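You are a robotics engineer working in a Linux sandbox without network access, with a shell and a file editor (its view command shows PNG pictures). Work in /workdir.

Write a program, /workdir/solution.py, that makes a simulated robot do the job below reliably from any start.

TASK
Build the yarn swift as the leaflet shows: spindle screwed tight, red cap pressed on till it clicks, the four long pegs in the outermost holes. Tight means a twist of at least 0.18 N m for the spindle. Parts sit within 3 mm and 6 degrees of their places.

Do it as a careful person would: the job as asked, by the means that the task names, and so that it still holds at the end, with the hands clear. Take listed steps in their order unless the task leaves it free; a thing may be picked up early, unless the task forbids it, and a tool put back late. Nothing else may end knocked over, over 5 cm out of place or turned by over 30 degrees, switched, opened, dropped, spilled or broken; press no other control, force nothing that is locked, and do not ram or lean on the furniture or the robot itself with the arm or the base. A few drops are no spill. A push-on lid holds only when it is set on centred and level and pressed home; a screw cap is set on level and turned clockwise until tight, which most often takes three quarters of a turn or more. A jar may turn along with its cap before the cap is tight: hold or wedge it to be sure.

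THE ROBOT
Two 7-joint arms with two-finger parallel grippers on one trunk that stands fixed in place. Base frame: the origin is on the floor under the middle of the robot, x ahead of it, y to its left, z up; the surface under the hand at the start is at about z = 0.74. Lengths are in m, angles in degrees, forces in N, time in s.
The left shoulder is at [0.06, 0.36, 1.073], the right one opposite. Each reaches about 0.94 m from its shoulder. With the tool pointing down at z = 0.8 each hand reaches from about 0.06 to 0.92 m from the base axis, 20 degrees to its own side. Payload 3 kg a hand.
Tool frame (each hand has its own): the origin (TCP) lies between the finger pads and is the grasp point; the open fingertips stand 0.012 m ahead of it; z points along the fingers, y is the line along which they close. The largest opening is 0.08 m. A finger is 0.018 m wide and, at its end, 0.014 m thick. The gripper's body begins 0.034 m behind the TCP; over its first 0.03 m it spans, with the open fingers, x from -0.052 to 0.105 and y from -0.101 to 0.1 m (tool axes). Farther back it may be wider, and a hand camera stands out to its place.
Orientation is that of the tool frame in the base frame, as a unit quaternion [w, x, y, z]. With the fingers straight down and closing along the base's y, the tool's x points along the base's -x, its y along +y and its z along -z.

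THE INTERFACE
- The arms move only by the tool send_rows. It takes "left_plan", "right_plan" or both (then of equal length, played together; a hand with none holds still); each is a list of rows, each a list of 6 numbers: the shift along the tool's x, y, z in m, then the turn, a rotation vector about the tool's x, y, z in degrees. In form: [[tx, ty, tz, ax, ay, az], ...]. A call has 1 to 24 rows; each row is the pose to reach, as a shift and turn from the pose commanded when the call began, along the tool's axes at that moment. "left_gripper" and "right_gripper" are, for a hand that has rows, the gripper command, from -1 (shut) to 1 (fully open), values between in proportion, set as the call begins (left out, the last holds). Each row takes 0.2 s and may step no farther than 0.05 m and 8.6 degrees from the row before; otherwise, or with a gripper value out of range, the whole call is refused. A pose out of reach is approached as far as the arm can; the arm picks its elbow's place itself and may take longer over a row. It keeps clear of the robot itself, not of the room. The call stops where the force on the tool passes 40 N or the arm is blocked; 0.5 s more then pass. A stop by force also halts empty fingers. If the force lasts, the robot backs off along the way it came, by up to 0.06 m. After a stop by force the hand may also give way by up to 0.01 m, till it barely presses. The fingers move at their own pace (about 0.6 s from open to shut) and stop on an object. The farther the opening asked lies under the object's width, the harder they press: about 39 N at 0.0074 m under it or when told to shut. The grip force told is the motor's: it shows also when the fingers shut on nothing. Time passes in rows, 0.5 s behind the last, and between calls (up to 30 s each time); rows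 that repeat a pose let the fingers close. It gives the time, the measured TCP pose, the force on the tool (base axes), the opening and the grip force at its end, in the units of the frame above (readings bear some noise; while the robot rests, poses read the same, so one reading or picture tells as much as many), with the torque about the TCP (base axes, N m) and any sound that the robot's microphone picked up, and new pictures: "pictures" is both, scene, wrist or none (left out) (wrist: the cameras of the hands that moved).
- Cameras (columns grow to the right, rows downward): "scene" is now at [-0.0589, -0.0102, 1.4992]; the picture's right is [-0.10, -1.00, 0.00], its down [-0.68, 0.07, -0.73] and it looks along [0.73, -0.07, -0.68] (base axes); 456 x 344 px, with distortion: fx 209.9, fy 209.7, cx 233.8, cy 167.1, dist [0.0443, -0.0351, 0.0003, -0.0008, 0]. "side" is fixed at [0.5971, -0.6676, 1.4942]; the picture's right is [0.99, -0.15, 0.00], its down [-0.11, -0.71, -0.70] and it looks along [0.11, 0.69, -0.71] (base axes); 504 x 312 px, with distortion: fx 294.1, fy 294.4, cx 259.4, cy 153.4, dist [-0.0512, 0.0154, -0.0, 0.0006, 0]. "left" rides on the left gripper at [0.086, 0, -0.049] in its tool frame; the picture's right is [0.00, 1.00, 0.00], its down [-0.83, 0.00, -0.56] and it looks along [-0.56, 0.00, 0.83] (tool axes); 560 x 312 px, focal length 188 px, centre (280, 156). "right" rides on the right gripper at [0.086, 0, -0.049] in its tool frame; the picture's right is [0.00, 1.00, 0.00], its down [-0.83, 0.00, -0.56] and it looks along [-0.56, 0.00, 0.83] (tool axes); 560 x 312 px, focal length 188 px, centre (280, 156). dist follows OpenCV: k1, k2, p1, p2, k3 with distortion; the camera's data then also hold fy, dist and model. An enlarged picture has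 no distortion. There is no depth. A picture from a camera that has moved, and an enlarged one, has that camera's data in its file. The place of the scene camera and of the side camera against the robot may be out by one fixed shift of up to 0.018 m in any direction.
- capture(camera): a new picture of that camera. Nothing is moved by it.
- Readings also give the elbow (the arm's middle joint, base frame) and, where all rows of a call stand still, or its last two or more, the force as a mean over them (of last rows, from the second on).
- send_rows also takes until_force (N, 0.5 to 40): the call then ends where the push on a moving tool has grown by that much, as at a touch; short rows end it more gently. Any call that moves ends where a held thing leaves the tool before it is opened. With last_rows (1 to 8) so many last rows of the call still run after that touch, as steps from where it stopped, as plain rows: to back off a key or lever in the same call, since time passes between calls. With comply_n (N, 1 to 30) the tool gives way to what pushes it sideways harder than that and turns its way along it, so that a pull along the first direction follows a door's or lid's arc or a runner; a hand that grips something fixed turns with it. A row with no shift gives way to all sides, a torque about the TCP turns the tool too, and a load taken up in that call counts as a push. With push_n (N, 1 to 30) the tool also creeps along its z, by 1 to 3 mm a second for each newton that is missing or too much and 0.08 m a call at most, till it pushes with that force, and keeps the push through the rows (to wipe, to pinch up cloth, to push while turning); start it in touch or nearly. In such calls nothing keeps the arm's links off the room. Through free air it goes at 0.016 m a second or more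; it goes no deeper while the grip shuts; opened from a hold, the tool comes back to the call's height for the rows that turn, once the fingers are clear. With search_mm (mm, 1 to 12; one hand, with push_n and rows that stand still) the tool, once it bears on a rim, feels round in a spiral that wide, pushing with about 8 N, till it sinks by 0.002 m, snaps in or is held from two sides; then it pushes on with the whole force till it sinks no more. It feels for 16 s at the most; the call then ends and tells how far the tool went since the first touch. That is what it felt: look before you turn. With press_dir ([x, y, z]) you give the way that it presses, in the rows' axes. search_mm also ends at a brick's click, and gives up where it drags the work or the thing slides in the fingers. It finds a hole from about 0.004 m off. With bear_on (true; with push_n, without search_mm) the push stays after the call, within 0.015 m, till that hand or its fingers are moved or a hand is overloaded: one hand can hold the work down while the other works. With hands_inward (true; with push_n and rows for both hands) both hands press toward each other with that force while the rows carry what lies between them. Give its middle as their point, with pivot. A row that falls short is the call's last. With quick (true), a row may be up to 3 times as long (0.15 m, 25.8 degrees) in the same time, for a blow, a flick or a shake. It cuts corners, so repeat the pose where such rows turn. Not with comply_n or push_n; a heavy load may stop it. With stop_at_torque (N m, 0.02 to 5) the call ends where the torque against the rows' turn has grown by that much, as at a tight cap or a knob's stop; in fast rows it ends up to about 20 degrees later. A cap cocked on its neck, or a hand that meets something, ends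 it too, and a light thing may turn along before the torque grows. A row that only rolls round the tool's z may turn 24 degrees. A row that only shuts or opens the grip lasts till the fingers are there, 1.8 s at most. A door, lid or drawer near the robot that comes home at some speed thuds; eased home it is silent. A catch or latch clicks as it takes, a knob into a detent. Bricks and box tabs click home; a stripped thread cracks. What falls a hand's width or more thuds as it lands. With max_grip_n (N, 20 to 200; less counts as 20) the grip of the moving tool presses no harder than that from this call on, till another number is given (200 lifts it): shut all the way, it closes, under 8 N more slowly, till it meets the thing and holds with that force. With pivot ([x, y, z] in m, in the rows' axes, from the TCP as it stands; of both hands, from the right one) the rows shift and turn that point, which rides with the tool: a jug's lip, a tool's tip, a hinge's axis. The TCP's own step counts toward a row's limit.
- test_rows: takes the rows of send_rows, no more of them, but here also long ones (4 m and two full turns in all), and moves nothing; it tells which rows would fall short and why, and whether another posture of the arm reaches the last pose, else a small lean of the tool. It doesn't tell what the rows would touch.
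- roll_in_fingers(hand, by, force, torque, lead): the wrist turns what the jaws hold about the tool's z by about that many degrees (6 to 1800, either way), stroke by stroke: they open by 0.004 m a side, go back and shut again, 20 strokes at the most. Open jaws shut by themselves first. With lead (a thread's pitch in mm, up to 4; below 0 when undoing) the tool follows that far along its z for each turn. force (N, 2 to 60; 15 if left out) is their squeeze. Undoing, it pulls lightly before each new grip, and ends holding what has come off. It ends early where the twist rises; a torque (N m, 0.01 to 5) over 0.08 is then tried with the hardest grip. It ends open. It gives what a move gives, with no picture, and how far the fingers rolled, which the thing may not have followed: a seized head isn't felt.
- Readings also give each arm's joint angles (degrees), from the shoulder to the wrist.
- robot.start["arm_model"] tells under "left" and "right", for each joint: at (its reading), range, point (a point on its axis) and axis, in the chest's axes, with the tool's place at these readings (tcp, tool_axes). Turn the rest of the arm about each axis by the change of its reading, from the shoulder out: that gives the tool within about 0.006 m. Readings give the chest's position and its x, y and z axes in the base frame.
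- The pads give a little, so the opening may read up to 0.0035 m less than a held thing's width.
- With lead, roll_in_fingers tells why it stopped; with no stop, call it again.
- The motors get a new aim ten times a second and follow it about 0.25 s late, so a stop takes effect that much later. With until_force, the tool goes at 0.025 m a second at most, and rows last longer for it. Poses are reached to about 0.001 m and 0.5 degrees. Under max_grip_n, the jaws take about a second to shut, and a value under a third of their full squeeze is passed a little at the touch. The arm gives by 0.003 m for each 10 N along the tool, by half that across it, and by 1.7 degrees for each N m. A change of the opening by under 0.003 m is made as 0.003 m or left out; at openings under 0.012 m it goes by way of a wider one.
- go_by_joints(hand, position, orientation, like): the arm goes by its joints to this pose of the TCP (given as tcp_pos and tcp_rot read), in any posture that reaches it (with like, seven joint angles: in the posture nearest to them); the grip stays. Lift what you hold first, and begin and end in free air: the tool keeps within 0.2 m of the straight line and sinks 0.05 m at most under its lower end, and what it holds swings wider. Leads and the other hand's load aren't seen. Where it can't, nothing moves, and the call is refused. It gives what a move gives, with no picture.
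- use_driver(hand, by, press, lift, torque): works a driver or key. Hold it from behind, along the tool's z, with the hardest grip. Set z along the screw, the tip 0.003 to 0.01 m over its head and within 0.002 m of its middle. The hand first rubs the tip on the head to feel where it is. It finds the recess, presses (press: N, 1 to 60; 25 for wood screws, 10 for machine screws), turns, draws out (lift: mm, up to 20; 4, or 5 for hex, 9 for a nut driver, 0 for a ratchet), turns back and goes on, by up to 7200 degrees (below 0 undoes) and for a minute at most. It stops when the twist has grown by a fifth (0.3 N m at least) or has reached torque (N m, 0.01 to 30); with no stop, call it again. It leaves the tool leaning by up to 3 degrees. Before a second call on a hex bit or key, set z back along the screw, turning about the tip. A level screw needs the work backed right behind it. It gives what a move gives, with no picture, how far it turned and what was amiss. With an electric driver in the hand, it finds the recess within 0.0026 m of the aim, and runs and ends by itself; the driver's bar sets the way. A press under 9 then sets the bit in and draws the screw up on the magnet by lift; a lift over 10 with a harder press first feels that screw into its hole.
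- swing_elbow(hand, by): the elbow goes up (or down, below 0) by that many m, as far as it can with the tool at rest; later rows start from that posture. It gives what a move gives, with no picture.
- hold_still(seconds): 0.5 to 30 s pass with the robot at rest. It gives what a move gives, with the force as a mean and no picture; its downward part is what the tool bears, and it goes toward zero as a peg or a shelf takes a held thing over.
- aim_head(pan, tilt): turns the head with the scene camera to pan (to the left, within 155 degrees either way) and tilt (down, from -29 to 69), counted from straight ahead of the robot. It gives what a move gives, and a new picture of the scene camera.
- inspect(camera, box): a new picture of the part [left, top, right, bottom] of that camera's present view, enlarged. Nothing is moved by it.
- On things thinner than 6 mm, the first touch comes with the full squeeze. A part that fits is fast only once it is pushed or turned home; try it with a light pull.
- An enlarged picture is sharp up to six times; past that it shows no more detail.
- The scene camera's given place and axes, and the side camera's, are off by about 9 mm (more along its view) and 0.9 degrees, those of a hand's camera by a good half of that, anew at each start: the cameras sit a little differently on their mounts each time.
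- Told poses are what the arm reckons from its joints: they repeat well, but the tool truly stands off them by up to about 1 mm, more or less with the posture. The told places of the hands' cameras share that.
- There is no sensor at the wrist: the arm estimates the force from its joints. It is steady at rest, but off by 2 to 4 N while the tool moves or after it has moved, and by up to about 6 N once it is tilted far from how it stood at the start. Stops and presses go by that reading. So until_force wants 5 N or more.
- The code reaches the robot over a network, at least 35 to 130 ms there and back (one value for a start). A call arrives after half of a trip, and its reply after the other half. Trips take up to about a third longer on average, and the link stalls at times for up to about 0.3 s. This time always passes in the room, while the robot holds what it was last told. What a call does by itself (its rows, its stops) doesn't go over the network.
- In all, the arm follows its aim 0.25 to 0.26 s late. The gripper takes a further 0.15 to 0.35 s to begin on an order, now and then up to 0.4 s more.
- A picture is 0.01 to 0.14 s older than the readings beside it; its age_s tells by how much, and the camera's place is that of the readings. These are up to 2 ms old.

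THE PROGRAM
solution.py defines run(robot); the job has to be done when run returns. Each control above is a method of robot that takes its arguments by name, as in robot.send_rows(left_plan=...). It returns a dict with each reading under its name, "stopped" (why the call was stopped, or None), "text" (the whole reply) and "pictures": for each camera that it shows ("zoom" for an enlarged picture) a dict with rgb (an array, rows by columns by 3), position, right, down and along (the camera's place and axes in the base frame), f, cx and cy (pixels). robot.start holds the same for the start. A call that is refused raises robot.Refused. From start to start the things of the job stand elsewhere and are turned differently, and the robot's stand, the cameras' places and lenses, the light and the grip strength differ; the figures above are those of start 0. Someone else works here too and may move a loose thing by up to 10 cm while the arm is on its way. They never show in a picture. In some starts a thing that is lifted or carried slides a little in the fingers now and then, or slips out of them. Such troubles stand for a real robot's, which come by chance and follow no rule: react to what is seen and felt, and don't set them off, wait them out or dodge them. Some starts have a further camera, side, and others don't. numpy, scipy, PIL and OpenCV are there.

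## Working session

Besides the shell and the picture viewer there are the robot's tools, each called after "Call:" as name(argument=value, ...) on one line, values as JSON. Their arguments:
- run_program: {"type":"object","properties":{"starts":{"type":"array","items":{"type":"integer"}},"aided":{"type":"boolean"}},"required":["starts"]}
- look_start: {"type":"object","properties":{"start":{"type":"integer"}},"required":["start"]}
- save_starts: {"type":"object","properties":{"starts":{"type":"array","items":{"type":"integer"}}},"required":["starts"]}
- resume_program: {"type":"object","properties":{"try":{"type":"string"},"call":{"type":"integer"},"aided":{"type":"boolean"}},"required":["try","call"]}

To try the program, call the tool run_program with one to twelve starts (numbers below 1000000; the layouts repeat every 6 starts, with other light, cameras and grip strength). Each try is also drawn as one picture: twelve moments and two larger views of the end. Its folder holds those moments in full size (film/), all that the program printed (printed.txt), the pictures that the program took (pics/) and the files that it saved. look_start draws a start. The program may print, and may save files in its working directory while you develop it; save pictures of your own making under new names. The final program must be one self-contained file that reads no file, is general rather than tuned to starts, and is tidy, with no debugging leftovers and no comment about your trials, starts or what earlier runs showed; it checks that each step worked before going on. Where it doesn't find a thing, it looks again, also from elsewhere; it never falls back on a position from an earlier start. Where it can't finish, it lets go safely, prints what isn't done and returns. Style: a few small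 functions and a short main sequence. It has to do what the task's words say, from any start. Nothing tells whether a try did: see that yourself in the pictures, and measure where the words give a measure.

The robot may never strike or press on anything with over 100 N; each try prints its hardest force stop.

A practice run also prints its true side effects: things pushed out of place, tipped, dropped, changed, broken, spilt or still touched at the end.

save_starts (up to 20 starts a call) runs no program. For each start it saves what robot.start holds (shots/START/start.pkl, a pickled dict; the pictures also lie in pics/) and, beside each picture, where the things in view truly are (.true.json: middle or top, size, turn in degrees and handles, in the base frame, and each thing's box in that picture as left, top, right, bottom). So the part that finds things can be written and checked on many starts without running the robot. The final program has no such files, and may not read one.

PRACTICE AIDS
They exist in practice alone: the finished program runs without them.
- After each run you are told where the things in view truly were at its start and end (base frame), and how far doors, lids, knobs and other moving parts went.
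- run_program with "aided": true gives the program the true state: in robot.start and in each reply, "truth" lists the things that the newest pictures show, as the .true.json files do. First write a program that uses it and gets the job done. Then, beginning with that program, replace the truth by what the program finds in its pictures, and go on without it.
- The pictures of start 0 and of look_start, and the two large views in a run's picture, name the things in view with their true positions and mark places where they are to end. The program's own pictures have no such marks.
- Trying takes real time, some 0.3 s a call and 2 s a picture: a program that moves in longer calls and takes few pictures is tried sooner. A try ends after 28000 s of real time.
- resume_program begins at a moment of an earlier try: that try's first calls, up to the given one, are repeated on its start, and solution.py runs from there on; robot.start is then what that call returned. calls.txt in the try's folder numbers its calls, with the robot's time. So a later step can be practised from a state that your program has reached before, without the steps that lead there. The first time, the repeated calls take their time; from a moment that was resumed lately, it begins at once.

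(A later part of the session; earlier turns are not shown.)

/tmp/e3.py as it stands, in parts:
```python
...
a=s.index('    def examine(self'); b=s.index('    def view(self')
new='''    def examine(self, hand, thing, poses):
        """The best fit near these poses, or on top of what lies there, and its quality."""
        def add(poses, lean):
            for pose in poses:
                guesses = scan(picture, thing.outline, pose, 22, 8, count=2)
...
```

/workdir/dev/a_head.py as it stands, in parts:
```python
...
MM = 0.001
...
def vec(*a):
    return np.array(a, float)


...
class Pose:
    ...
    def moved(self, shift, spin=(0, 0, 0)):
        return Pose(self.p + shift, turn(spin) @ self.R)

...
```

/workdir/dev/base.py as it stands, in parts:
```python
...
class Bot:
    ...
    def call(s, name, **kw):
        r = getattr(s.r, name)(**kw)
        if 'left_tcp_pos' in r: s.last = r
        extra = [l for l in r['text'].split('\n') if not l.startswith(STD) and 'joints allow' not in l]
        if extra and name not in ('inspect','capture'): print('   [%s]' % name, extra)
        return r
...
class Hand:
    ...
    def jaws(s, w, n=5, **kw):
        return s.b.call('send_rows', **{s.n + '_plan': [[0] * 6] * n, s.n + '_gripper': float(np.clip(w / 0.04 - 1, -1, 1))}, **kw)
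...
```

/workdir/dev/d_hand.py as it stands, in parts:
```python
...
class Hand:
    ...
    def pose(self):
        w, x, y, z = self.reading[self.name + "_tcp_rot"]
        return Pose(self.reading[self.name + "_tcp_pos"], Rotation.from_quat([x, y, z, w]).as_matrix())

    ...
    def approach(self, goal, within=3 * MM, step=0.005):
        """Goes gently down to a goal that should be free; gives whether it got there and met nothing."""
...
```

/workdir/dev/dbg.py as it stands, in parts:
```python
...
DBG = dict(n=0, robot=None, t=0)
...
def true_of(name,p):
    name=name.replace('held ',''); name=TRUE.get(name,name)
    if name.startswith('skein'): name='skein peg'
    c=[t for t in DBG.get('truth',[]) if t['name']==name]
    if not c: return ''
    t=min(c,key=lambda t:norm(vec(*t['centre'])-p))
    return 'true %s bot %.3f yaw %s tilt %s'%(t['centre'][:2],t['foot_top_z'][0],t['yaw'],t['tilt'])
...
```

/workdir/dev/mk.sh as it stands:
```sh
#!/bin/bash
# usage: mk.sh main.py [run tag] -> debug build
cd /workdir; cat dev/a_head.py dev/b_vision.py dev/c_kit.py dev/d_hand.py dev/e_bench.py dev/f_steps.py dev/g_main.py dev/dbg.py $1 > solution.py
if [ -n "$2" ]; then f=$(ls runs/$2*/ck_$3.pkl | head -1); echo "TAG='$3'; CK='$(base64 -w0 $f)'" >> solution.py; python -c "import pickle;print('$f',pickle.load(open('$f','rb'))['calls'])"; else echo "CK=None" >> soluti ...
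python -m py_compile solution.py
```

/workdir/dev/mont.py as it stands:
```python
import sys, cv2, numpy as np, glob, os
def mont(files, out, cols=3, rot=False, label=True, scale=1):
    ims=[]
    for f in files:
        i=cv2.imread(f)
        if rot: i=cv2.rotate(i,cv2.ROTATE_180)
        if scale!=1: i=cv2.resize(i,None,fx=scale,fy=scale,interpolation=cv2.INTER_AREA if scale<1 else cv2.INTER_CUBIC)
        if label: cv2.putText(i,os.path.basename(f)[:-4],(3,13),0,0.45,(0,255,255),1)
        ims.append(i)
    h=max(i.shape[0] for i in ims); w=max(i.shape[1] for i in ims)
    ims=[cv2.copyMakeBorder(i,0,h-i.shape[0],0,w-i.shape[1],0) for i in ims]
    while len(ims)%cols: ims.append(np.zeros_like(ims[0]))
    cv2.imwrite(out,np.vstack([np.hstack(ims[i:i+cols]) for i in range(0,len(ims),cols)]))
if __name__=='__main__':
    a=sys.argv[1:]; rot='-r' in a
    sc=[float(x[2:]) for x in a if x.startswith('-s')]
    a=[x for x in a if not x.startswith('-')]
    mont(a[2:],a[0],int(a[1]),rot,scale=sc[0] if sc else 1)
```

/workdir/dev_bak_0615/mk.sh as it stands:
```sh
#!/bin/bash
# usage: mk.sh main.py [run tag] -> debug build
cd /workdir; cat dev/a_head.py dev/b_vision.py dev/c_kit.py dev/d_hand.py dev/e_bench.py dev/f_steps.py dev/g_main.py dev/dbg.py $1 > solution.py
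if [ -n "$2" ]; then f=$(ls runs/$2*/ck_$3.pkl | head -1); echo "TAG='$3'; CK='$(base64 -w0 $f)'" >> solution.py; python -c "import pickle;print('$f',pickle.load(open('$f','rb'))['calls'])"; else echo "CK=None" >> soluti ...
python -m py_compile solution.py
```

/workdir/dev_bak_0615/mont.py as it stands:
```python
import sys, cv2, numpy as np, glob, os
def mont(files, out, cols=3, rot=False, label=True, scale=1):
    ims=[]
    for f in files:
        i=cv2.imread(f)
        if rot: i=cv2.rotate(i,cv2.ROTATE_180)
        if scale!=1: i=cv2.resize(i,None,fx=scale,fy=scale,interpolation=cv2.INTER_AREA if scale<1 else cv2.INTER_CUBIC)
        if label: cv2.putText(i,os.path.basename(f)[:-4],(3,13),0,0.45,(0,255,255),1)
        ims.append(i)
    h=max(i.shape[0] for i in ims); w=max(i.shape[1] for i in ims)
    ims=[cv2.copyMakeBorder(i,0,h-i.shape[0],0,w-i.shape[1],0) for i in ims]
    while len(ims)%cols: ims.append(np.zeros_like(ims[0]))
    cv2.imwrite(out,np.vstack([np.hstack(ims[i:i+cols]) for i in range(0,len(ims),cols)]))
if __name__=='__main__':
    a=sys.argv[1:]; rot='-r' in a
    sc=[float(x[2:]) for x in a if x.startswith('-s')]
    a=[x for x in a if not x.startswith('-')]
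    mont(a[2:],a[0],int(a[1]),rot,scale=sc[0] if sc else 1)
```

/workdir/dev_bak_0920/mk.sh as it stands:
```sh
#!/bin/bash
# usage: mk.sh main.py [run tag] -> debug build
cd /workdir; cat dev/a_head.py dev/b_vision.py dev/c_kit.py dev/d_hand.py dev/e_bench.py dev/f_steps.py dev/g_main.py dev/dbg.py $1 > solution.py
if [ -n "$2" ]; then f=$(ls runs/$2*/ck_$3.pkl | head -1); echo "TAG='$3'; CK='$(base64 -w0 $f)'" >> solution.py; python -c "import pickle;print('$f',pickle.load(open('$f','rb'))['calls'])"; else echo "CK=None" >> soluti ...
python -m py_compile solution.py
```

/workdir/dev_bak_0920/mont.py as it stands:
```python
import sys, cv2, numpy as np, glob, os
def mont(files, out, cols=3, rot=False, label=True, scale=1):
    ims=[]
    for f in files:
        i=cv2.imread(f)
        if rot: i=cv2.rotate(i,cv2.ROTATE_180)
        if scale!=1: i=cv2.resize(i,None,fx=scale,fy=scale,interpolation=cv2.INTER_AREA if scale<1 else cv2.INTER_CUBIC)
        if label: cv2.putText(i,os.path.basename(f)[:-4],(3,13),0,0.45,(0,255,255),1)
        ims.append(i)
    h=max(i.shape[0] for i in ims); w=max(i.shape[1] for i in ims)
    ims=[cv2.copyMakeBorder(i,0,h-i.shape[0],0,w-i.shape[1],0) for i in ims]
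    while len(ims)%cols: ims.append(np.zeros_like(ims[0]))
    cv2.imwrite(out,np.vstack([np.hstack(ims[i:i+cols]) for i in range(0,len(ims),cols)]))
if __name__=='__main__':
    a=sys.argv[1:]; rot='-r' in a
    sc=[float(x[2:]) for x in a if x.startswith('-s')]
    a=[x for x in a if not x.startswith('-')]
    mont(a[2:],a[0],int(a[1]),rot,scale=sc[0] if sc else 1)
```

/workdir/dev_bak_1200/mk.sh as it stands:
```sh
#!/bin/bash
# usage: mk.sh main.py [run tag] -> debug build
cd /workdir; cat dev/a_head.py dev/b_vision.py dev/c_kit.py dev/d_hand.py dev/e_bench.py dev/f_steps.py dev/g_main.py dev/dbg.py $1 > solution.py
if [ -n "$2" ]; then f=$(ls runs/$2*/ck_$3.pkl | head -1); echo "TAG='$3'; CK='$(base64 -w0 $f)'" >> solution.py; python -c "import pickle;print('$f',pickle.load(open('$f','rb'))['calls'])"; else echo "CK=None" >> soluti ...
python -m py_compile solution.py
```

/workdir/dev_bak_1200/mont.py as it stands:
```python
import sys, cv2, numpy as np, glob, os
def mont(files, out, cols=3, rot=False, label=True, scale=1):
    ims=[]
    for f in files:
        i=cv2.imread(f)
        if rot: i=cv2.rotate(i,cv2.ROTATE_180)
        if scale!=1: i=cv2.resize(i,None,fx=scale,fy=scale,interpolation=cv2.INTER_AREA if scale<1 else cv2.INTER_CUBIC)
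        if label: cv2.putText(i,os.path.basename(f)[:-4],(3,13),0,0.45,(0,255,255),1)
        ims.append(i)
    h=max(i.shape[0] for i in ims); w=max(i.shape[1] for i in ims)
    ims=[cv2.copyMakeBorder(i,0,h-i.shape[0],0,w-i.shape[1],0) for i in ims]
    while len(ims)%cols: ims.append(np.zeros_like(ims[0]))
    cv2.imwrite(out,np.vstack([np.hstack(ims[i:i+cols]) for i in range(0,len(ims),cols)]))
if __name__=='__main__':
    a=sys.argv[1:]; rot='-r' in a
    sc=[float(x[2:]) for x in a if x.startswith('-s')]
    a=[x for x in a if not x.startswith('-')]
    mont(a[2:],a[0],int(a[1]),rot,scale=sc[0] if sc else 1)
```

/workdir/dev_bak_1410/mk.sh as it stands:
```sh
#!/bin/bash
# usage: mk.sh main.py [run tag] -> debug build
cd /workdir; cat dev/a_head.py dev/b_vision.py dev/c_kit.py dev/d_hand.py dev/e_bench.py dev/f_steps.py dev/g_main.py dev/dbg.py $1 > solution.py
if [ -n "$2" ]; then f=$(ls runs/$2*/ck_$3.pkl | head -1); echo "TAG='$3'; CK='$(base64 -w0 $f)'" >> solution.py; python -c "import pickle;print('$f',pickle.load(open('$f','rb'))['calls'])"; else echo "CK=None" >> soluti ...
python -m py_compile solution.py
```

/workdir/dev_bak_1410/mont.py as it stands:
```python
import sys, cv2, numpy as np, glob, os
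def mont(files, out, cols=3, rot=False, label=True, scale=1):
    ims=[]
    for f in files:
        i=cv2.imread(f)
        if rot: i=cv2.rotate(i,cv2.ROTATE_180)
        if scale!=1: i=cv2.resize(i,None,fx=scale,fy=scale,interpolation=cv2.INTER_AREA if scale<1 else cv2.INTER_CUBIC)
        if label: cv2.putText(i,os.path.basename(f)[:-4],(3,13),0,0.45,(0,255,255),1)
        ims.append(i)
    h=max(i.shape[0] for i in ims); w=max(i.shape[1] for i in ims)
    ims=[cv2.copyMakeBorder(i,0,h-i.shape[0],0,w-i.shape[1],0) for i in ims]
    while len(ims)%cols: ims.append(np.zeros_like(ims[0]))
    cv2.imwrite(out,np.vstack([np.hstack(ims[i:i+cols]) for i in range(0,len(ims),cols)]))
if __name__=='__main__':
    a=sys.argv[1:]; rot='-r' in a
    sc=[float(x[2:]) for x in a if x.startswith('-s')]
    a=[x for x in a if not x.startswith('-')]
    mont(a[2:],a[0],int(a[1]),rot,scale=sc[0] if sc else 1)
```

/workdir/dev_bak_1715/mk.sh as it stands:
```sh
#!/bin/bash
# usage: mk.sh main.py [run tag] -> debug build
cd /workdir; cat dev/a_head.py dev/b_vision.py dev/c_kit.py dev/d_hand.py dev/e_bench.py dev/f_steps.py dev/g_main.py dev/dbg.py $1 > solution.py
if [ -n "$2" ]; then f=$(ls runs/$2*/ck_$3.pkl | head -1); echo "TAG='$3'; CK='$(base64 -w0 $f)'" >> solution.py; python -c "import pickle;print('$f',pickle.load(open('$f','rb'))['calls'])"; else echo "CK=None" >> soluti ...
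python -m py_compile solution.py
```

Call:
resume_program(try="065_start46", call=394, aided=true)

```text
start 46: the program ran to its end; ended at 1437 s after 218 calls; force stops 0; side effects: none; picture: runs/066_start46/film.png
truly, at the start (base frame, m): swift foot middle [0.823, -0.053, 0.75], turned -99.0 degrees; cross foot middle [0.89, 0.205, 0.75], turned 1.0 degrees; spacer ring middle [0.846, -0.272, 0.777], turned -96.0 degrees; bearing washer middle [0.84, -0.336, 0.774], turned -96.0 degrees; top washer middle [0.834, -0.391, 0.774], turned -96.0 degrees; dark swift arm middle [0.68, -0.06, 0.748], turned -90.0 degrees; pale swift arm middle [0.622, -0.028, 0.748], turned -93.0 degrees; skein peg middle [0.66, 0.312, 0.798], turned -91.0 degrees; skein peg middle [0.705, 0.311, 0.798], turned -91.0 degrees; skein peg middle [0.75, 0.31, 0.798], turned -91.0 degrees; skein peg middle [0.795, 0.309, 0.798], turned -91.0 degrees; yarn end peg middle [0.615, 0.312, 0.773], turned -91.0 degrees; spindle middle [0.775, -0.279, 0.786], turned -96.0 degrees; spindle cap middle [0.767, -0.359, 0.776], turned -96.0 degrees; parts board middle [0.806, -0.323, 0.758], turned -96.0 degrees
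truly, at the end (base frame, m): swift foot middle [0.681, -0.02, 0.75], turned -97.0 degrees; cross foot middle [0.681, -0.02, 0.75], turned -7.0 degrees; spacer ring middle [0.681, -0.021, 0.781], turned -97.0 degrees; bearing washer middle [0.681, -0.021, 0.788], turned -82.0 degrees; top washer middle [0.805, -0.422, 0.754], turned -7.0 degrees; dark swift arm middle [0.681, -0.021, 0.799], turned 48.0 degrees; pale swift arm middle [0.681, -0.021, 0.799], turned 138.0 degrees; skein peg middle [0.66, 0.312, 0.798], turned -91.0 degrees; skein peg middle [0.705, 0.311, 0.798], turned -91.0 degrees; skein peg middle [0.75, 0.31, 0.798], turned -91.0 degrees; skein peg middle [0.795, 0.309, 0.798], turned -91.0 degrees; yarn end peg middle [0.615, 0.312, 0.773], turned -91.0 degrees; spindle middle [0.681, -0.02, 0.782], turned -117.0 degrees; spindle cap middle [0.767, -0.359, 0.776], turned -96.0 degrees; parts board middle [0.806, -0.323, 0.758], turned -96.0 degrees; peg holder middle [0.705, 0.311, 0.75], turned -91.0 degrees
.0 tilt 90 find
  fit 66 top washer q=0.42 (0.7109 0.0145 0.7514 yaw -2.34 lean 56.15) true [0.805, -0.422] bot 0.737 yaw -7.0 tilt 90 find
  fit 67 dark arm q=0.79 (0.6821 -0.0194 0.7909 yaw -51.54 lean 1.38) true [0.682, -0.02] bot 0.791 yaw -52.0 tilt 0
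  fit 68 dark arm q=0.92 (0.6819 -0.0188 0.7909 yaw -26.34 lean 0.03) true [0.682, -0.02] bot 0.791 yaw -27.0 tilt 0
  fit 69 dark arm q=0.95 (0.6821 -0.0205 0.7909 yaw -27.12 lean 0.03) true [0.682, -0.02] bot 0.791 yaw -27.0 tilt 0
  fit 70 dark arm q=0.95 (0.6821 -0.0209 0.7908 yaw -2.16 lean 0.01) true [0.682, -0.02] bot 0.791 yaw -2.0 tilt 0
  fit 71 dark arm q=0.95 (0.6822 -0.0207 0.7907 yaw -2.06 lean 0.05) true [0.682, -0.02] bot 0.791 yaw -2.0 tilt 0
  fit 72 dark arm q=0.93 (0.6821 -0.0209 0.7910 yaw 22.74 lean 0.08) true [0.681, -0.021] bot 0.791 yaw 23.0 tilt 0
  fit 73 dark arm q=0.95 (0.6820 -0.0210 0.7909 yaw 22.75 lean 0.05) true [0.681, -0.021] bot 0.791 yaw 23.0 tilt 0
  fit 74 dark arm q=0.90 (0.6818 -0.0209 0.7909 yaw 47.80 lean 0.07) true [0.681, -0.021] bot 0.791 yaw 48.0 tilt 0
top washer: the top washer lies where no hand can grip it
CHECKPOINT trouble191 191
  fit 75 parts board q=0.99 (0.8058 -0.3222 0.7397 yaw -95.75 lean 0.18) true [0.806, -0.323] bot 0.740 yaw -96.0 tilt 0 ['0.99']
  fit 76 peg holder q=0.94 (0.7045 0.3118 0.7391 yaw -1.03 lean 1.75) true [0.705, 0.311] bot 0.740 yaw -91.0 tilt 0 ['0.94']
  fit 77 dark arm q=0.84 (0.6813 -0.0210 0.7909 yaw 48.30 lean 0.54) true [0.681, -0.021] bot 0.791 yaw 48.0 tilt 0 find
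  fit 78 top washer q=0.25 (0.6764 -0.0216 0.8258 yaw -11.37 lean 85.82) true [0.805, -0.422] bot 0.737 yaw -7.0 tilt 90 find
  fit 79 top washer q=0.31 (0.7167 -0.0156 0.7709 yaw -52.43 lean 56.44) true [0.805, -0.422] bot 0.737 yaw -7.0 tilt 90 find
  fit 80 top washer q=0.50 (0.7008 0.0119 0.7741 yaw -50.14 lean 94.51) true [0.805, -0.422] bot 0.737 yaw -7.0 tilt 90 find
  fit 81 top washer q=0.41 (0.6881 -0.0407 0.7738 yaw 38.26 lean 85.19) true [0.805, -0.422] bot 0.737 yaw -7.0 tilt 90 find
  fit 82 top washer q=0.37 (0.6912 -0.0425 0.7742 yaw 19.80 lean 89.49) true [0.805, -0.422] bot 0.737 yaw -7.0 tilt 90 find
  fit 83 top washer q=0.73 (0.6671 -0.0404 0.8160 yaw 50.48 lean 73.27) true [0.805, -0.422] bot 0.737 yaw -7.0 tilt 90 find
  fit 84 top washer q=0.00 (0.6677 -0.0370 0.8198 yaw 48.06 lean 65.40) true [0.805, -0.422] bot 0.737 yaw -7.0 tilt 90
top washer: the top washer is not seen where it should be
CHECKPOINT trouble218 218
FAILED washer
```

```bash
cd /workdir; cut -c1-175 runs/066_start46/printed.txt | head -120
```

```text
   calibrate 0.97
   calibrate 0.96
   calibrate 0.97
   calibrate 0.97
  fit 1 parts board q=0.99 (0.8060 -0.3234 0.7406 yaw -95.88 lean 0.44) true [0.806, -0.323] bot 0.740 yaw -96.0 tilt 0 ['0.99']
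  fit 2 peg holder q=0.82 (0.7043 0.3126 0.7400 yaw -1.12 lean 0.46) true [0.705, 0.311] bot 0.740 yaw -91.0 tilt 0 ['0.82']
  fit 3 peg holder q=0.88 (0.7044 0.3126 0.7401 yaw -1.09 lean 0.37) true [0.705, 0.311] bot 0.740 yaw -91.0 tilt 0 ['0.88']
  fit 4 dark arm q=0.76 (0.6822 -0.0208 0.7910 yaw -51.68 lean 0.60) true [0.682, -0.02] bot 0.791 yaw -52.0 tilt 0 find
  fit 5 top washer q=0.34 (0.8345 -0.3788 0.7719 yaw -95.88 lean 0.00) true [0.834, -0.379] bot 0.762 yaw -101.0 tilt 32
top washer: the top washer is not seen where it should be
CHECKPOINT trouble21 21
  fit 6 parts board q=0.99 (0.8055 -0.3219 0.7397 yaw -95.61 lean 0.13) true [0.806, -0.323] bot 0.740 yaw -96.0 tilt 0 ['0.99']
  fit 7 peg holder q=0.88 (0.7047 0.3110 0.7386 yaw -1.04 lean 1.78) true [0.705, 0.311] bot 0.740 yaw -91.0 tilt 0 ['0.88']
  fit 8 dark arm q=0.77 (0.6813 -0.0207 0.7904 yaw -51.73 lean 0.84) true [0.682, -0.02] bot 0.791 yaw -52.0 tilt 0 find
  fit 9 top washer q=0.54 (0.8330 -0.3772 0.7725 yaw -107.66 lean 1.46) true [0.834, -0.379] bot 0.762 yaw -101.0 tilt 32 find
  fit 10 top washer q=0.86 (0.8349 -0.3799 0.7666 yaw 98.04 lean 32.22) true [0.834, -0.379] bot 0.762 yaw -101.0 tilt 32 find
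  fit 11 top washer q=0.74 (0.8327 -0.3798 0.7685 yaw 94.47 lean 32.92) true [0.834, -0.379] bot 0.762 yaw -101.0 tilt 32
  fit 12 top washer q=0.46 (0.8328 -0.3879 0.7705 yaw -13.01 lean 32.63) true [0.805, -0.422] bot 0.737 yaw -7.0 tilt 90 find
  fit 13 top washer q=0.42 (0.6795 -0.0297 0.7739 yaw -7.22 lean 91.03) true [0.805, -0.422] bot 0.737 yaw -7.0 tilt 90 find
  fit 14 top washer q=0.35 (0.6162 -0.0456 0.7515 yaw 79.96 lean 53.71) true [0.805, -0.422] bot 0.737 yaw -7.0 tilt 90 find
  fit 15 top washer q=0.34 (0.6165 -0.0450 0.7514 yaw 80.93 lean 54.84) true [0.805, -0.422] bot 0.737 yaw -7.0 tilt 90 find
  fit 16 top washer q=0.17 (0.6884 -0.0187 0.8063 yaw -10.63 lean 6.19) true [0.805, -0.422] bot 0.737 yaw -7.0 tilt 90 find
  fit 17 top washer q=0.48 (0.8343 -0.3931 0.7706 yaw 94.04 lean 28.66) true [0.805, -0.422] bot 0.737 yaw -7.0 tilt 90 find
  fit 18 top washer q=0.28 (0.6924 -0.0693 0.7542 yaw 168.58 lean 92.55) true [0.805, -0.422] bot 0.737 yaw -7.0 tilt 90 find
  fit 19 top washer q=0.34 (0.6938 -0.0699 0.7540 yaw -177.43 lean 90.03) true [0.805, -0.422] bot 0.737 yaw -7.0 tilt 90 find
  fit 20 top washer q=0.29 (0.6044 -0.0522 0.7475 yaw 83.27 lean 33.55) true [0.805, -0.422] bot 0.737 yaw -7.0 tilt 90 find
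  fit 21 top washer q=0.46 (0.8368 -0.3863 0.7698 yaw -66.24 lean 25.85) true [0.805, -0.422] bot 0.737 yaw -7.0 tilt 90 find
  fit 22 top washer q=0.41 (0.6768 -0.0297 0.7714 yaw -7.56 lean 55.52) true [0.805, -0.422] bot 0.737 yaw -7.0 tilt 90 find
  fit 23 top washer q=0.32 (0.6418 -0.0455 0.7514 yaw 84.38 lean 55.02) true [0.805, -0.422] bot 0.737 yaw -7.0 tilt 90 find
  fit 24 top washer q=0.27 (0.6843 -0.0208 0.8210 yaw -171.86 lean 122.06) true [0.805, -0.422] bot 0.737 yaw -7.0 tilt 90 find
  fit 25 top washer q=0.44 (0.7176 0.0162 0.7539 yaw 68.70 lean 89.64) true [0.805, -0.422] bot 0.737 yaw -7.0 tilt 90 find
  fit 26 top washer q=0.14 (0.8347 -0.3876 0.7693 yaw 99.94 lean 33.40) true [0.805, -0.422] bot 0.737 yaw -7.0 tilt 90
top washer: the top washer is not seen where it should be
CHECKPOINT trouble72 72
  fit 27 parts board q=0.98 (0.8064 -0.3229 0.7406 yaw -95.79 lean 0.39) true [0.806, -0.323] bot 0.740 yaw -96.0 tilt 0 ['0.98']
  fit 28 peg holder q=0.72 (0.7047 0.3121 0.7399 yaw -1.13 lean 1.26) true [0.705, 0.311] bot 0.740 yaw -91.0 tilt 0 ['0.72']
  fit 29 peg holder q=0.78 (0.7052 0.3123 0.7392 yaw -1.13 lean 1.28) true [0.705, 0.311] bot 0.740 yaw -91.0 tilt 0 ['0.78']
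  fit 30 peg holder q=0.39 (0.8530 0.7450 0.7413 yaw -0.21 lean 0.19) true [0.705, 0.311] bot 0.740 yaw -91.0 tilt 0 ['0.39']
  fit 31 dark arm q=0.76 (0.6824 -0.0201 0.7909 yaw -51.70 lean 1.12) true [0.682, -0.02] bot 0.791 yaw -52.0 tilt 0 find
  fit 32 top washer q=0.46 (0.8324 -0.3879 0.7711 yaw -21.84 lean 30.17) true [0.805, -0.422] bot 0.737 yaw -7.0 tilt 90 find
  fit 33 top washer q=0.41 (0.6778 -0.0303 0.7716 yaw -0.04 lean 54.16) true [0.805, -0.422] bot 0.737 yaw -7.0 tilt 90 find
  fit 34 top washer q=0.37 (0.6393 -0.0511 0.7515 yaw 65.87 lean 53.94) true [0.805, -0.422] bot 0.737 yaw -7.0 tilt 90 find
  fit 35 top washer q=0.29 (0.6823 -0.0254 0.7606 yaw 9.82 lean 10.34) true [0.805, -0.422] bot 0.737 yaw -7.0 tilt 90 find
  fit 36 top washer q=0.47 (0.7181 0.0306 0.7539 yaw 149.81 lean 88.17) true [0.805, -0.422] bot 0.737 yaw -7.0 tilt 90 find
  fit 37 top washer q=0.40 (0.8341 -0.3930 0.7704 yaw 96.93 lean 30.36) true [0.805, -0.422] bot 0.737 yaw -7.0 tilt 90 find
  fit 38 top washer q=0.43 (0.6820 -0.0303 0.7716 yaw -55.74 lean 54.66) true [0.805, -0.422] bot 0.737 yaw -7.0 tilt 90 find
  fit 39 top washer q=0.44 (0.6791 -0.0313 0.7714 yaw -21.93 lean 51.88) true [0.805, -0.422] bot 0.737 yaw -7.0 tilt 90 find
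  fit 40 top washer q=0.35 (0.6136 -0.0531 0.7475 yaw 82.36 lean 38.61) true [0.805, -0.422] bot 0.737 yaw -7.0 tilt 90 find
  fit 41 top washer q=0.28 (0.6134 -0.0530 0.7475 yaw 81.81 lean 38.60) true [0.805, -0.422] bot 0.737 yaw -7.0 tilt 90 find
  fit 42 top washer q=0.42 (0.8342 -0.3851 0.7692 yaw -37.88 lean 32.43) true [0.805, -0.422] bot 0.737 yaw -7.0 tilt 90 find
  fit 43 top washer q=0.49 (0.6755 -0.0269 0.7714 yaw -10.51 lean 55.53) true [0.805, -0.422] bot 0.737 yaw -7.0 tilt 90 find
  fit 44 top washer q=0.49 (0.6415 -0.0447 0.7515 yaw 82.75 lean 54.83) true [0.805, -0.422] bot 0.737 yaw -7.0 tilt 90 find
  fit 45 top washer q=0.21 (0.6823 -0.0158 0.8169 yaw -166.63 lean 117.46) true [0.805, -0.422] bot 0.737 yaw -7.0 tilt 90 find
  fit 46 top washer q=0.13 (0.8353 -0.3876 0.7683 yaw 99.94 lean 34.13) true [0.805, -0.422] bot 0.737 yaw -7.0 tilt 90
top washer: the top washer is not seen where it should be
CHECKPOINT trouble114 114
  fit 47 parts board q=0.99 (0.8064 -0.3229 0.7405 yaw -95.90 lean 0.37) true [0.806, -0.323] bot 0.740 yaw -96.0 tilt 0 ['0.99']
  fit 48 peg holder q=0.84 (0.7052 0.3127 0.7401 yaw -1.15 lean 0.52) true [0.705, 0.311] bot 0.740 yaw -91.0 tilt 0 ['0.84']
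  fit 49 peg holder q=0.84 (0.7052 0.3126 0.7400 yaw -1.21 lean 0.62) true [0.705, 0.311] bot 0.740 yaw -91.0 tilt 0 ['0.84']
  fit 50 peg holder q=0.41 (0.8765 0.7187 0.7431 yaw -179.87 lean 0.78) true [0.705, 0.311] bot 0.740 yaw -91.0 tilt 0 ['0.41']
  fit 51 dark arm q=0.85 (0.6820 -0.0195 0.7910 yaw -51.78 lean 1.38) true [0.682, -0.02] bot 0.791 yaw -52.0 tilt 0 find
  fit 52 top washer q=0.43 (0.8328 -0.3889 0.7697 yaw 2.34 lean 31.63) true [0.805, -0.422] bot 0.737 yaw -7.0 tilt 90 find
  fit 53 top washer q=0.36 (0.6691 -0.0310 0.7738 yaw -150.38 lean 91.07) true [0.805, -0.422] bot 0.737 yaw -7.0 tilt 90 find
  fit 54 top washer q=0.32 (0.6404 -0.0501 0.7513 yaw 81.97 lean 53.59) true [0.805, -0.422] bot 0.737 yaw -7.0 tilt 90 find
  fit 55 top washer q=0.24 (0.6799 -0.0062 0.8202 yaw -154.05 lean 116.72) true [0.805, -0.422] bot 0.737 yaw -7.0 tilt 90 find
  fit 56 top washer q=0.47 (0.7165 0.0203 0.7591 yaw 163.24 lean 89.35) true [0.805, -0.422] bot 0.737 yaw -7.0 tilt 90 find
  fit 57 top washer q=0.47 (0.8355 -0.3908 0.7626 yaw 84.80 lean 8.75) true [0.805, -0.422] bot 0.737 yaw -7.0 tilt 90 find
  fit 58 top washer q=0.41 (0.6821 -0.0323 0.7718 yaw -56.31 lean 55.03) true [0.805, -0.422] bot 0.737 yaw -7.0 tilt 90 find
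  fit 59 top washer q=0.53 (0.6826 -0.0372 0.7743 yaw -52.27 lean 93.25) true [0.805, -0.422] bot 0.737 yaw -7.0 tilt 90 find
  fit 60 top washer q=0.31 (0.6376 -0.0577 0.7472 yaw 80.59 lean 34.98) true [0.805, -0.422] bot 0.737 yaw -7.0 tilt 90 find
  fit 61 top washer q=0.28 (0.6058 -0.0531 0.7466 yaw 80.52 lean 35.09) true [0.805, -0.422] bot 0.737 yaw -7.0 tilt 90 find
  fit 62 top washer q=0.42 (0.8518 -0.4035 0.7769 yaw -5.50 lean 66.44) true [0.805, -0.422] bot 0.737 yaw -7.0 tilt 90 find
  fit 63 top washer q=0.40 (0.6985 -0.0810 0.7745 yaw 23.57 lean 87.91) true [0.805, -0.422] bot 0.737 yaw -7.0 tilt 90 find
  fit 64 top washer q=0.41 (0.6415 -0.0511 0.7513 yaw 83.16 lean 55.02) true [0.805, -0.422] bot 0.737 yaw -7.0 tilt 90 find
  fit 65 top washer q=0.21 (0.6564 -0.0262 0.7661 yaw -107.46 lean 36.35) true [0.805, -0.422] bot 0.737 yaw -7.0 tilt 90 find
  fit 66 top washer q=0.42 (0.7109 0.0145 0.7514 yaw -2.34 lean 56.15) true [0.805, -0.422] bot 0.737 yaw -7.0 tilt 90 find
  fit 67 dark arm q=0.79 (0.6821 -0.0194 0.7909 yaw -51.54 lean 1.38) true [0.682, -0.02] bot 0.791 yaw -52.0 tilt 0
  fit 68 dark arm q=0.92 (0.6819 -0.0188 0.7909 yaw -26.34 lean 0.03) true [0.682, -0.02] bot 0.791 yaw -27.0 tilt 0
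  fit 69 dark arm q=0.95 (0.6821 -0.0205 0.7909 yaw -27.12 lean 0.03) true [0.682, -0.02] bot 0.791 yaw -27.0 tilt 0
  fit 70 dark arm q=0.95 (0.6821 -0.0209 0.7908 yaw -2.16 lean 0.01) true [0.682, -0.02] bot 0.791 yaw -2.0 tilt 0
  fit 71 dark arm q=0.95 (0.6822 -0.0207 0.7907 yaw -2.06 lean 0.05) true [0.682, -0.02] bot 0.791 yaw -2.0 tilt 0
  fit 72 dark arm q=0.93 (0.6821 -0.0209 0.7910 yaw 22.74 lean 0.08) true [0.681, -0.021] bot 0.791 yaw 23.0 tilt 0
  fit 73 dark arm q=0.95 (0.6820 -0.0210 0.7909 yaw 22.75 lean 0.05) true [0.681, -0.021] bot 0.791 yaw 23.0 tilt 0
  fit 74 dark arm q=0.90 (0.6818 -0.0209 0.7909 yaw 47.80 lean 0.07) true [0.681, -0.021] bot 0.791 yaw 48.0 tilt 0
top washer: the top washer lies where no hand can grip it
CHECKPOINT trouble191 191
  fit 75 parts board q=0.99 (0.8058 -0.3222 0.7397 yaw -95.75 lean 0.18) true [0.806, -0.323] bot 0.740 yaw -96.0 tilt 0 ['0.99']
  fit 76 peg holder q=0.94 (0.7045 0.3118 0.7391 yaw -1.03 lean 1.75) true [0.705, 0.311] bot 0.740 yaw -91.0 tilt 0 ['0.94']
  fit 77 dark arm q=0.84 (0.6813 -0.0210 0.7909 yaw 48.30 lean 0.54) true [0.681, -0.021] bot 0.791 yaw 48.0 tilt 0 find
  fit 78 top washer q=0.25 (0.6764 -0.0216 0.8258 yaw -11.37 lean 85.82) true [0.805, -0.422] bot 0.737 yaw -7.0 tilt 90 find
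  fit 79 top washer q=0.31 (0.7167 -0.0156 0.7709 yaw -52.43 lean 56.44) true [0.805, -0.422] bot 0.737 yaw -7.0 tilt 90 find
  fit 80 top washer q=0.50 (0.7008 0.0119 0.7741 yaw -50.14 lean 94.51) true [0.805, -0.422] bot 0.737 yaw -7.0 tilt 90 find
  fit 81 top washer q=0.41 (0.6881 -0.0407 0.7738 yaw 38.26 lean 85.19) true [0.805, -0.422] bot 0.737 yaw -7.0 tilt 90 find
  fit 82 top washer q=0.37 (0.6912 -0.0425 0.7742 yaw 19.80 lean 89.49) true [0.805, -0.422] bot 0.737 yaw -7.0 tilt 90 find
  fit 83 top washer q=0.73 (0.6671 -0.0404 0.8160 yaw 50.48 lean 73.27) true [0.805, -0.422] bot 0.737 yaw -7.0 tilt 90 find
  fit 84 top washer q=0.00 (0.6677 -0.0370 0.8198 yaw 48.06 lean 65.40) true [0.805, -0.422] bot 0.737 yaw -7.0 tilt 90
top washer: the top washer is not seen where it should be
CHECKPOINT trouble218 218
FAILED washer
```

```bash
cd /workdir; cat > solution.py <<'EOF'
def run(robot):
    r = robot.capture(camera="scene")
    print({k: r[k] for k in ("right_tcp_pos", "right_tcp_rot", "right_opening") if k in r})
EOF
```

```text
(no output)
```

Call:
resume_program(try="065_start46", call=355)

```text
start 46: the program ran to its end; ended at 667 s after 1 calls; force stops 0; side effects: none; picture: runs/067_start46/film.png
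truly, at the start (base frame, m): swift foot middle [0.823, -0.053, 0.75], turned -99.0 degrees; cross foot middle [0.89, 0.205, 0.75], turned 1.0 degrees; spacer ring middle [0.846, -0.272, 0.777], turned -96.0 degrees; bearing washer middle [0.84, -0.336, 0.774], turned -96.0 degrees; top washer middle [0.834, -0.391, 0.774], turned -96.0 degrees; dark swift arm middle [0.68, -0.06, 0.748], turned -90.0 degrees; pale swift arm middle [0.622, -0.028, 0.748], turned -93.0 degrees; skein peg middle [0.66, 0.312, 0.798], turned -91.0 degrees; skein peg middle [0.705, 0.311, 0.798], turned -91.0 degrees; skein peg middle [0.75, 0.31, 0.798], turned -91.0 degrees; skein peg middle [0.795, 0.309, 0.798], turned -91.0 degrees; yarn end peg middle [0.615, 0.312, 0.773], turned -91.0 degrees; spindle middle [0.775, -0.279, 0.786], turned -96.0 degrees; spindle cap middle [0.767, -0.359, 0.776], turned -96.0 degrees; parts board middle [0.806, -0.323, 0.758], turned -96.0 degrees
truly, at the end (base frame, m): swift foot middle [0.683, -0.02, 0.75], turned -97.0 degrees; cross foot middle [0.683, -0.02, 0.75], turned -7.0 degrees; spacer ring middle [0.683, -0.021, 0.781], turned -101.0 degrees; bearing washer middle [0.683, -0.02, 0.788], turned -100.0 degrees; top washer middle [0.834, -0.379, 0.773], turned -101.0 degrees; dark swift arm middle [0.683, -0.02, 0.799], turned -52.0 degrees; pale swift arm middle [0.573, -0.44, 0.748], turned -90.0 degrees; skein peg middle [0.66, 0.312, 0.798], turned -91.0 degrees; skein peg middle [0.705, 0.311, 0.798], turned -91.0 degrees; skein peg middle [0.75, 0.31, 0.798], turned -91.0 degrees; skein peg middle [0.795, 0.309, 0.798], turned -91.0 degrees; yarn end peg middle [0.615, 0.312, 0.773], turned -91.0 degrees; spindle middle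 [0.683, -0.02, 0.782], turned -117.0 degrees; spindle cap middle [0.767, -0.359, 0.776], turned -96.0 degrees; parts board middle [0.806, -0.323, 0.758], turned -96.0 degrees; peg holder middle [0.705, 0.311, 0.75], turned -91.0 degrees
{}
```

Call:
resume_program(try="065_start46", call=316)

```text
start 46: the program ran to its end; ended at 613 s after 1 calls; force stops 0; side effects: none; picture: runs/068_start46/film.png
truly, at the start (base frame, m): swift foot middle [0.823, -0.053, 0.75], turned -99.0 degrees; cross foot middle [0.89, 0.205, 0.75], turned 1.0 degrees; spacer ring middle [0.846, -0.272, 0.777], turned -96.0 degrees; bearing washer middle [0.84, -0.336, 0.774], turned -96.0 degrees; top washer middle [0.834, -0.391, 0.774], turned -96.0 degrees; dark swift arm middle [0.68, -0.06, 0.748], turned -90.0 degrees; pale swift arm middle [0.622, -0.028, 0.748], turned -93.0 degrees; skein peg middle [0.66, 0.312, 0.798], turned -91.0 degrees; skein peg middle [0.705, 0.311, 0.798], turned -91.0 degrees; skein peg middle [0.75, 0.31, 0.798], turned -91.0 degrees; skein peg middle [0.795, 0.309, 0.798], turned -91.0 degrees; yarn end peg middle [0.615, 0.312, 0.773], turned -91.0 degrees; spindle middle [0.775, -0.279, 0.786], turned -96.0 degrees; spindle cap middle [0.767, -0.359, 0.776], turned -96.0 degrees; parts board middle [0.806, -0.323, 0.758], turned -96.0 degrees
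truly, at the end (base frame, m): swift foot middle [0.683, -0.021, 0.75], turned -97.0 degrees; cross foot middle [0.683, -0.021, 0.75], turned -7.0 degrees; spacer ring middle [0.683, -0.021, 0.781], turned -101.0 degrees; bearing washer middle [0.683, -0.021, 0.788], turned -100.0 degrees; top washer middle [0.834, -0.379, 0.773], turned -101.0 degrees; dark swift arm middle [0.644, -0.441, 0.748], turned -90.0 degrees; pale swift arm middle [0.573, -0.44, 0.748], turned -90.0 degrees; skein peg middle [0.66, 0.312, 0.798], turned -91.0 degrees; skein peg middle [0.705, 0.311, 0.798], turned -91.0 degrees; skein peg middle [0.75, 0.31, 0.798], turned -91.0 degrees; skein peg middle [0.795, 0.309, 0.798], turned -91.0 degrees; yarn end peg middle [0.615, 0.312, 0.773], turned -91.0 degrees; spindle middle [0.683, -0.021, 0.782], turned -117.0 degrees; spindle cap middle [0.767, -0.359, 0.776], turned -96.0 degrees; parts board middle [0.806, -0.323, 0.758], turned -96.0 degrees; peg holder middle [0.705, 0.311, 0.75], turned -91.0 degrees
{}
```

```bash
cd /workdir; cp final_v1.py solution.py; sed -n 262,326p runs/065_start46/calls.txt | awk '{printf "%s %s %s; ", $1,$2,$4}'; P=runs/065_start46/pics; python - <<'EOF'
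import cv2,numpy as np
P='/workdir/runs/065_start46/pics/'
ims=[cv2.resize(cv2.imread(P+n+'.png')[250:312,200:340],None,fx=5,fy=5,interpolation=cv2.INTER_CUBIC) for n in ('370_right','374_right')]
cv2.imwrite('/workdir/pics/a.png',np.vstack(ims))
EOF
cat $P/319_zoom.json $P/325_zoom.json $P/329_zoom.json
```

```text
262 538.1 send_rows; 263 539.2 send_rows; 264 540.2 send_rows; 265 541.2 send_rows; 266 542.2 send_rows; 267 543.2 send_rows; 268 545.2 send_rows; 269 546.8 send_rows; 270 546.9 inspect; 271 550.6 send_rows; 272 551.8 send_rows; 273 551.9 inspect; 274 554.7 send_rows; 275 556.7 send_rows; 276 558.9 send_rows; 277 562.1 send_rows; 278 566.5 send_rows; 279 566.6 inspect; 280 568.1 send_rows; 281 570.3 send_rows; 282 570.4 inspect; 283 570.5 inspect; 284 571.8 send_rows; 285 573.0 send_rows; 286 573.9 send_rows; 287 574.9 send_rows; 288 575.9 send_rows; 289 576.9 send_rows; 290 577.9 send_rows; 291 578.9 send_rows; 292 579.9 send_rows; 293 580.9 send_rows; 294 581.9 send_rows; 295 582.9 send_rows; 296 583.9 send_rows; 297 584.9 send_rows; 298 585.9 send_rows; 299 586.9 send_rows; 300 587.9 send_rows; 301 588.9 send_rows; 302 589.9 send_rows; 303 590.9 send_rows; 304 591.9 send_rows; 305 592.9 send_rows; 306 593.9 send_rows; 307 595.0 send_rows; 308 596.0 send_rows; 309 597.0 send_rows; 310 598.8 send_rows; 311 600.4 send_rows; 312 600.5 inspect; 313 605.9 send_rows; 314 610.7 send_rows; 315 613.1 send_rows; 316 613.2 inspect; 317 616.1 send_rows; 318 618.1 send_rows; 319 620.1 send_rows; 320 624.7 send_rows; 321 629.3 send_rows; 322 629.4 capture; 323 630.9 send_rows; 324 632.5 send_rows; 325 632.5 capture; 326 632.7 inspect; {"position": [0.8835, -0.3698, 0.9376], "right": [-0.6179, -0.7863, 0.0005], "down": [-0.7756, 0.6097, 0.1639], "along": [-0.1292, 0.1009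, -0.9865], "f": 689.6, "cx": 281.8, "cy": 55.1, "age_s": 0.023}{"position": [0.7071, -0.0337, 0.9398], "right": [-0.5303, -0.8479, 0.0021], "down": [-0.8362, 0.5233, 0.1642], "along": [-0.1403, 0.0854, -0.9864], "f": 574.7, "cx": 278.5, "cy": -64.2, "age_s": 0.027}{"position": [0.707, -0.0345, 0.9216], "right": [-0.5309, -0.8475, 0.0007], "down": [-0.836, 0.5238, 0.1639], "along": [-0.1392, 0.0864, -0.9864], "f": 578.1, "cx": 280.0, "cy": -67.1, "age_s": 0.036}
```

```bash
cd /workdir; cat > solution.py <<'EOF'
def run(robot):
    robot.capture(camera="right")
    robot.inspect(camera="right", box=[180, 100, 460, 256])
EOF
```

```text
(no output)
```

Call:
resume_program(try="065_start46", call=276)

```text
start 46: the program ran to its end; ended at 559 s after 2 calls; force stops 0; side effects: swift bearing is still touched; picture: runs/069_start46/film.png
truly, at the start (base frame, m): swift foot middle [0.823, -0.053, 0.75], turned -99.0 degrees; cross foot middle [0.89, 0.205, 0.75], turned 1.0 degrees; spacer ring middle [0.846, -0.272, 0.777], turned -96.0 degrees; bearing washer middle [0.84, -0.336, 0.774], turned -96.0 degrees; top washer middle [0.834, -0.391, 0.774], turned -96.0 degrees; dark swift arm middle [0.68, -0.06, 0.748], turned -90.0 degrees; pale swift arm middle [0.622, -0.028, 0.748], turned -93.0 degrees; skein peg middle [0.66, 0.312, 0.798], turned -91.0 degrees; skein peg middle [0.705, 0.311, 0.798], turned -91.0 degrees; skein peg middle [0.75, 0.31, 0.798], turned -91.0 degrees; skein peg middle [0.795, 0.309, 0.798], turned -91.0 degrees; yarn end peg middle [0.615, 0.312, 0.773], turned -91.0 degrees; spindle middle [0.775, -0.279, 0.786], turned -96.0 degrees; spindle cap middle [0.767, -0.359, 0.776], turned -96.0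 degrees; parts board middle [0.806, -0.323, 0.758], turned -96.0 degrees
truly, at the end (base frame, m): swift foot middle [0.683, -0.021, 0.75], turned -97.0 degrees; cross foot middle [0.683, -0.021, 0.75], turned -7.0 degrees; spacer ring middle [0.683, -0.021, 0.781], turned -101.0 degrees; bearing washer middle [0.839, -0.336, 0.775], turned -96.0 degrees; top washer middle [0.834, -0.379, 0.773], turned -101.0 degrees; dark swift arm middle [0.644, -0.441, 0.748], turned -90.0 degrees; pale swift arm middle [0.573, -0.44, 0.748], turned -90.0 degrees; skein peg middle [0.66, 0.312, 0.798], turned -91.0 degrees; skein peg middle [0.705, 0.311, 0.798], turned -91.0 degrees; skein peg middle [0.75, 0.31, 0.798], turned -91.0 degrees; skein peg middle [0.795, 0.309, 0.798], turned -91.0 degrees; yarn end peg middle [0.615, 0.312, 0.773], turned -91.0 degrees; spindle middle [0.683, -0.021, 0.782], turned -117.0 degrees; spindle cap middle [0.767, -0.359, 0.776], turned -96.0 degrees; parts board middle [0.806, -0.323, 0.758], turned -96.0 degrees; leaflet middle [1.055, -0.084, 0.873], turned -85.0 degrees
```

```bash
cd /workdir; cp final_v1.py solution.py; ls runs/069_start46/pics; python dev/mont.py pics/a.png 2 $(ls runs/069_start46/pics/*.png | tail -2)
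```

```text
324_right.json
324_right.png
325_zoom.json
325_zoom.png
```

View /workdir/pics/a.png

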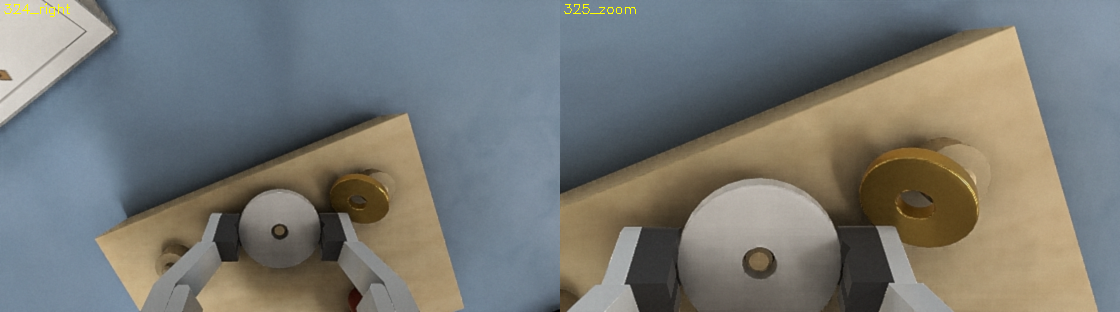

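```bash
cd /workdir; cat > dev/m9.py <<'EOF'
def run(robot):
    r=dict(robot.start); h=Hand(robot,'right',r,[])
    def see(tag):
        h.call('inspect',camera='right',box=[180,100,460,256])
        print(tag,h.pose.p,h.opening,h.force,true_of('top washer',vec(0.83,-0.39)) if 0 else [(t['centre'],t['tilt']) for t in DBG.get('truth',[]) if t['name']=='top washer'])
    see('start'); p=h.pose
    h.approach(p.moved(-Z*0.045)); see('-45')
    for d in (55,62,66,69,72,75):
        h.approach(p.moved(-Z*d*MM),0.7*MM); see(-d)
    h.jaws(0); see('shut')
EOF
dev/mk.sh dev/m9.py
```

```text
(no output)
```

Call:
resume_program(try="065_start46", call=273, aided=true)

```text
start 46: the program ran to its end; ended at 566 s after 19 calls; force stops 0; side effects: swift bearing is still touched; picture: runs/070_start46/film.png
truly, at the start (base frame, m): swift foot middle [0.823, -0.053, 0.75], turned -99.0 degrees; cross foot middle [0.89, 0.205, 0.75], turned 1.0 degrees; spacer ring middle [0.846, -0.272, 0.777], turned -96.0 degrees; bearing washer middle [0.84, -0.336, 0.774], turned -96.0 degrees; top washer middle [0.834, -0.391, 0.774], turned -96.0 degrees; dark swift arm middle [0.68, -0.06, 0.748], turned -90.0 degrees; pale swift arm middle [0.622, -0.028, 0.748], turned -93.0 degrees; skein peg middle [0.66, 0.312, 0.798], turned -91.0 degrees; skein peg middle [0.705, 0.311, 0.798], turned -91.0 degrees; skein peg middle [0.75, 0.31, 0.798], turned -91.0 degrees; skein peg middle [0.795, 0.309, 0.798], turned -91.0 degrees; yarn end peg middle [0.615, 0.312, 0.773], turned -91.0 degrees; spindle middle [0.775, -0.279, 0.786], turned -96.0 degrees; spindle cap middle [0.767, -0.359, 0.776], turned -96.0 degrees; parts board middle [0.806, -0.323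, 0.758], turned -96.0 degrees
truly, at the end (base frame, m): swift foot middle [0.683, -0.021, 0.75], turned -97.0 degrees; cross foot middle [0.683, -0.021, 0.75], turned -7.0 degrees; spacer ring middle [0.683, -0.021, 0.781], turned -101.0 degrees; bearing washer middle [0.839, -0.336, 0.775], turned -96.0 degrees; top washer middle [0.834, -0.391, 0.774], turned -96.0 degrees; dark swift arm middle [0.644, -0.441, 0.748], turned -90.0 degrees; pale swift arm middle [0.573, -0.44, 0.748], turned -90.0 degrees; skein peg middle [0.66, 0.312, 0.798], turned -91.0 degrees; skein peg middle [0.705, 0.311, 0.798], turned -91.0 degrees; skein peg middle [0.75, 0.31, 0.798], turned -91.0 degrees; skein peg middle [0.795, 0.309, 0.798], turned -91.0 degrees; yarn end peg middle [0.615, 0.312, 0.773], turned -91.0 degrees; spindle middle [0.683, -0.021, 0.782], turned -117.0 degrees; spindle cap middle [0.767, -0.359, 0.776], turned -96.0 degrees; parts board middle [0.806, -0.323, 0.758], turned -96.0 degrees; leaflet middle [1.055, -0.084, 0.873], turned -85.0 degrees
start [ 0.8385 -0.3349  0.8566] 0.0535 [-0.5  2.1  0.1] [([0.834, -0.391, 0.774], 0)]
-45 [ 0.8388 -0.3353  0.811 ] 0.0535 [-0.2  1.1 -0.7] [([0.834, -0.391, 0.774], 0)]
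-55 [ 0.8386 -0.3345  0.8015] 0.0535 [-0.3  1.3  0.6] [([0.834, -0.391, 0.774], 0)]
-62 [ 0.8383 -0.3349  0.7944] 0.0535 [-0.8 -0.1  1.3] [([0.834, -0.391, 0.774], 0)]
-66 [ 0.8385 -0.3347  0.7909] 0.0535 [-0.8  0.4  0.6] [([0.834, -0.391, 0.774], 0)]
-69 [ 0.8385 -0.3348  0.7875] 0.0535 [-0.8  1.6  0.6] [([0.834, -0.391, 0.774], 0)]
-72 [ 0.8386 -0.3347  0.7842] 0.0535 [-0.8  1.9  0.8] [([0.834, -0.391, 0.774], 0)]
-75 [ 0.8388 -0.3348  0.7819] 0.0535 [-0.7  2.1  1.4] [([0.834, -0.391, 0.774], 0)]
shut [ 0.8387 -0.3351  0.7817] 0.0412 [-0.7  1.4 -0.6] [([0.834, -0.391, 0.774], 0)]
```

```bash
cd /workdir; cp final_v1.py solution.py; python dev/mont.py pics/a.png 2 $(ls runs/070_start46/pics/*zoom.png | tail -6)
```

```text
(no output)
```

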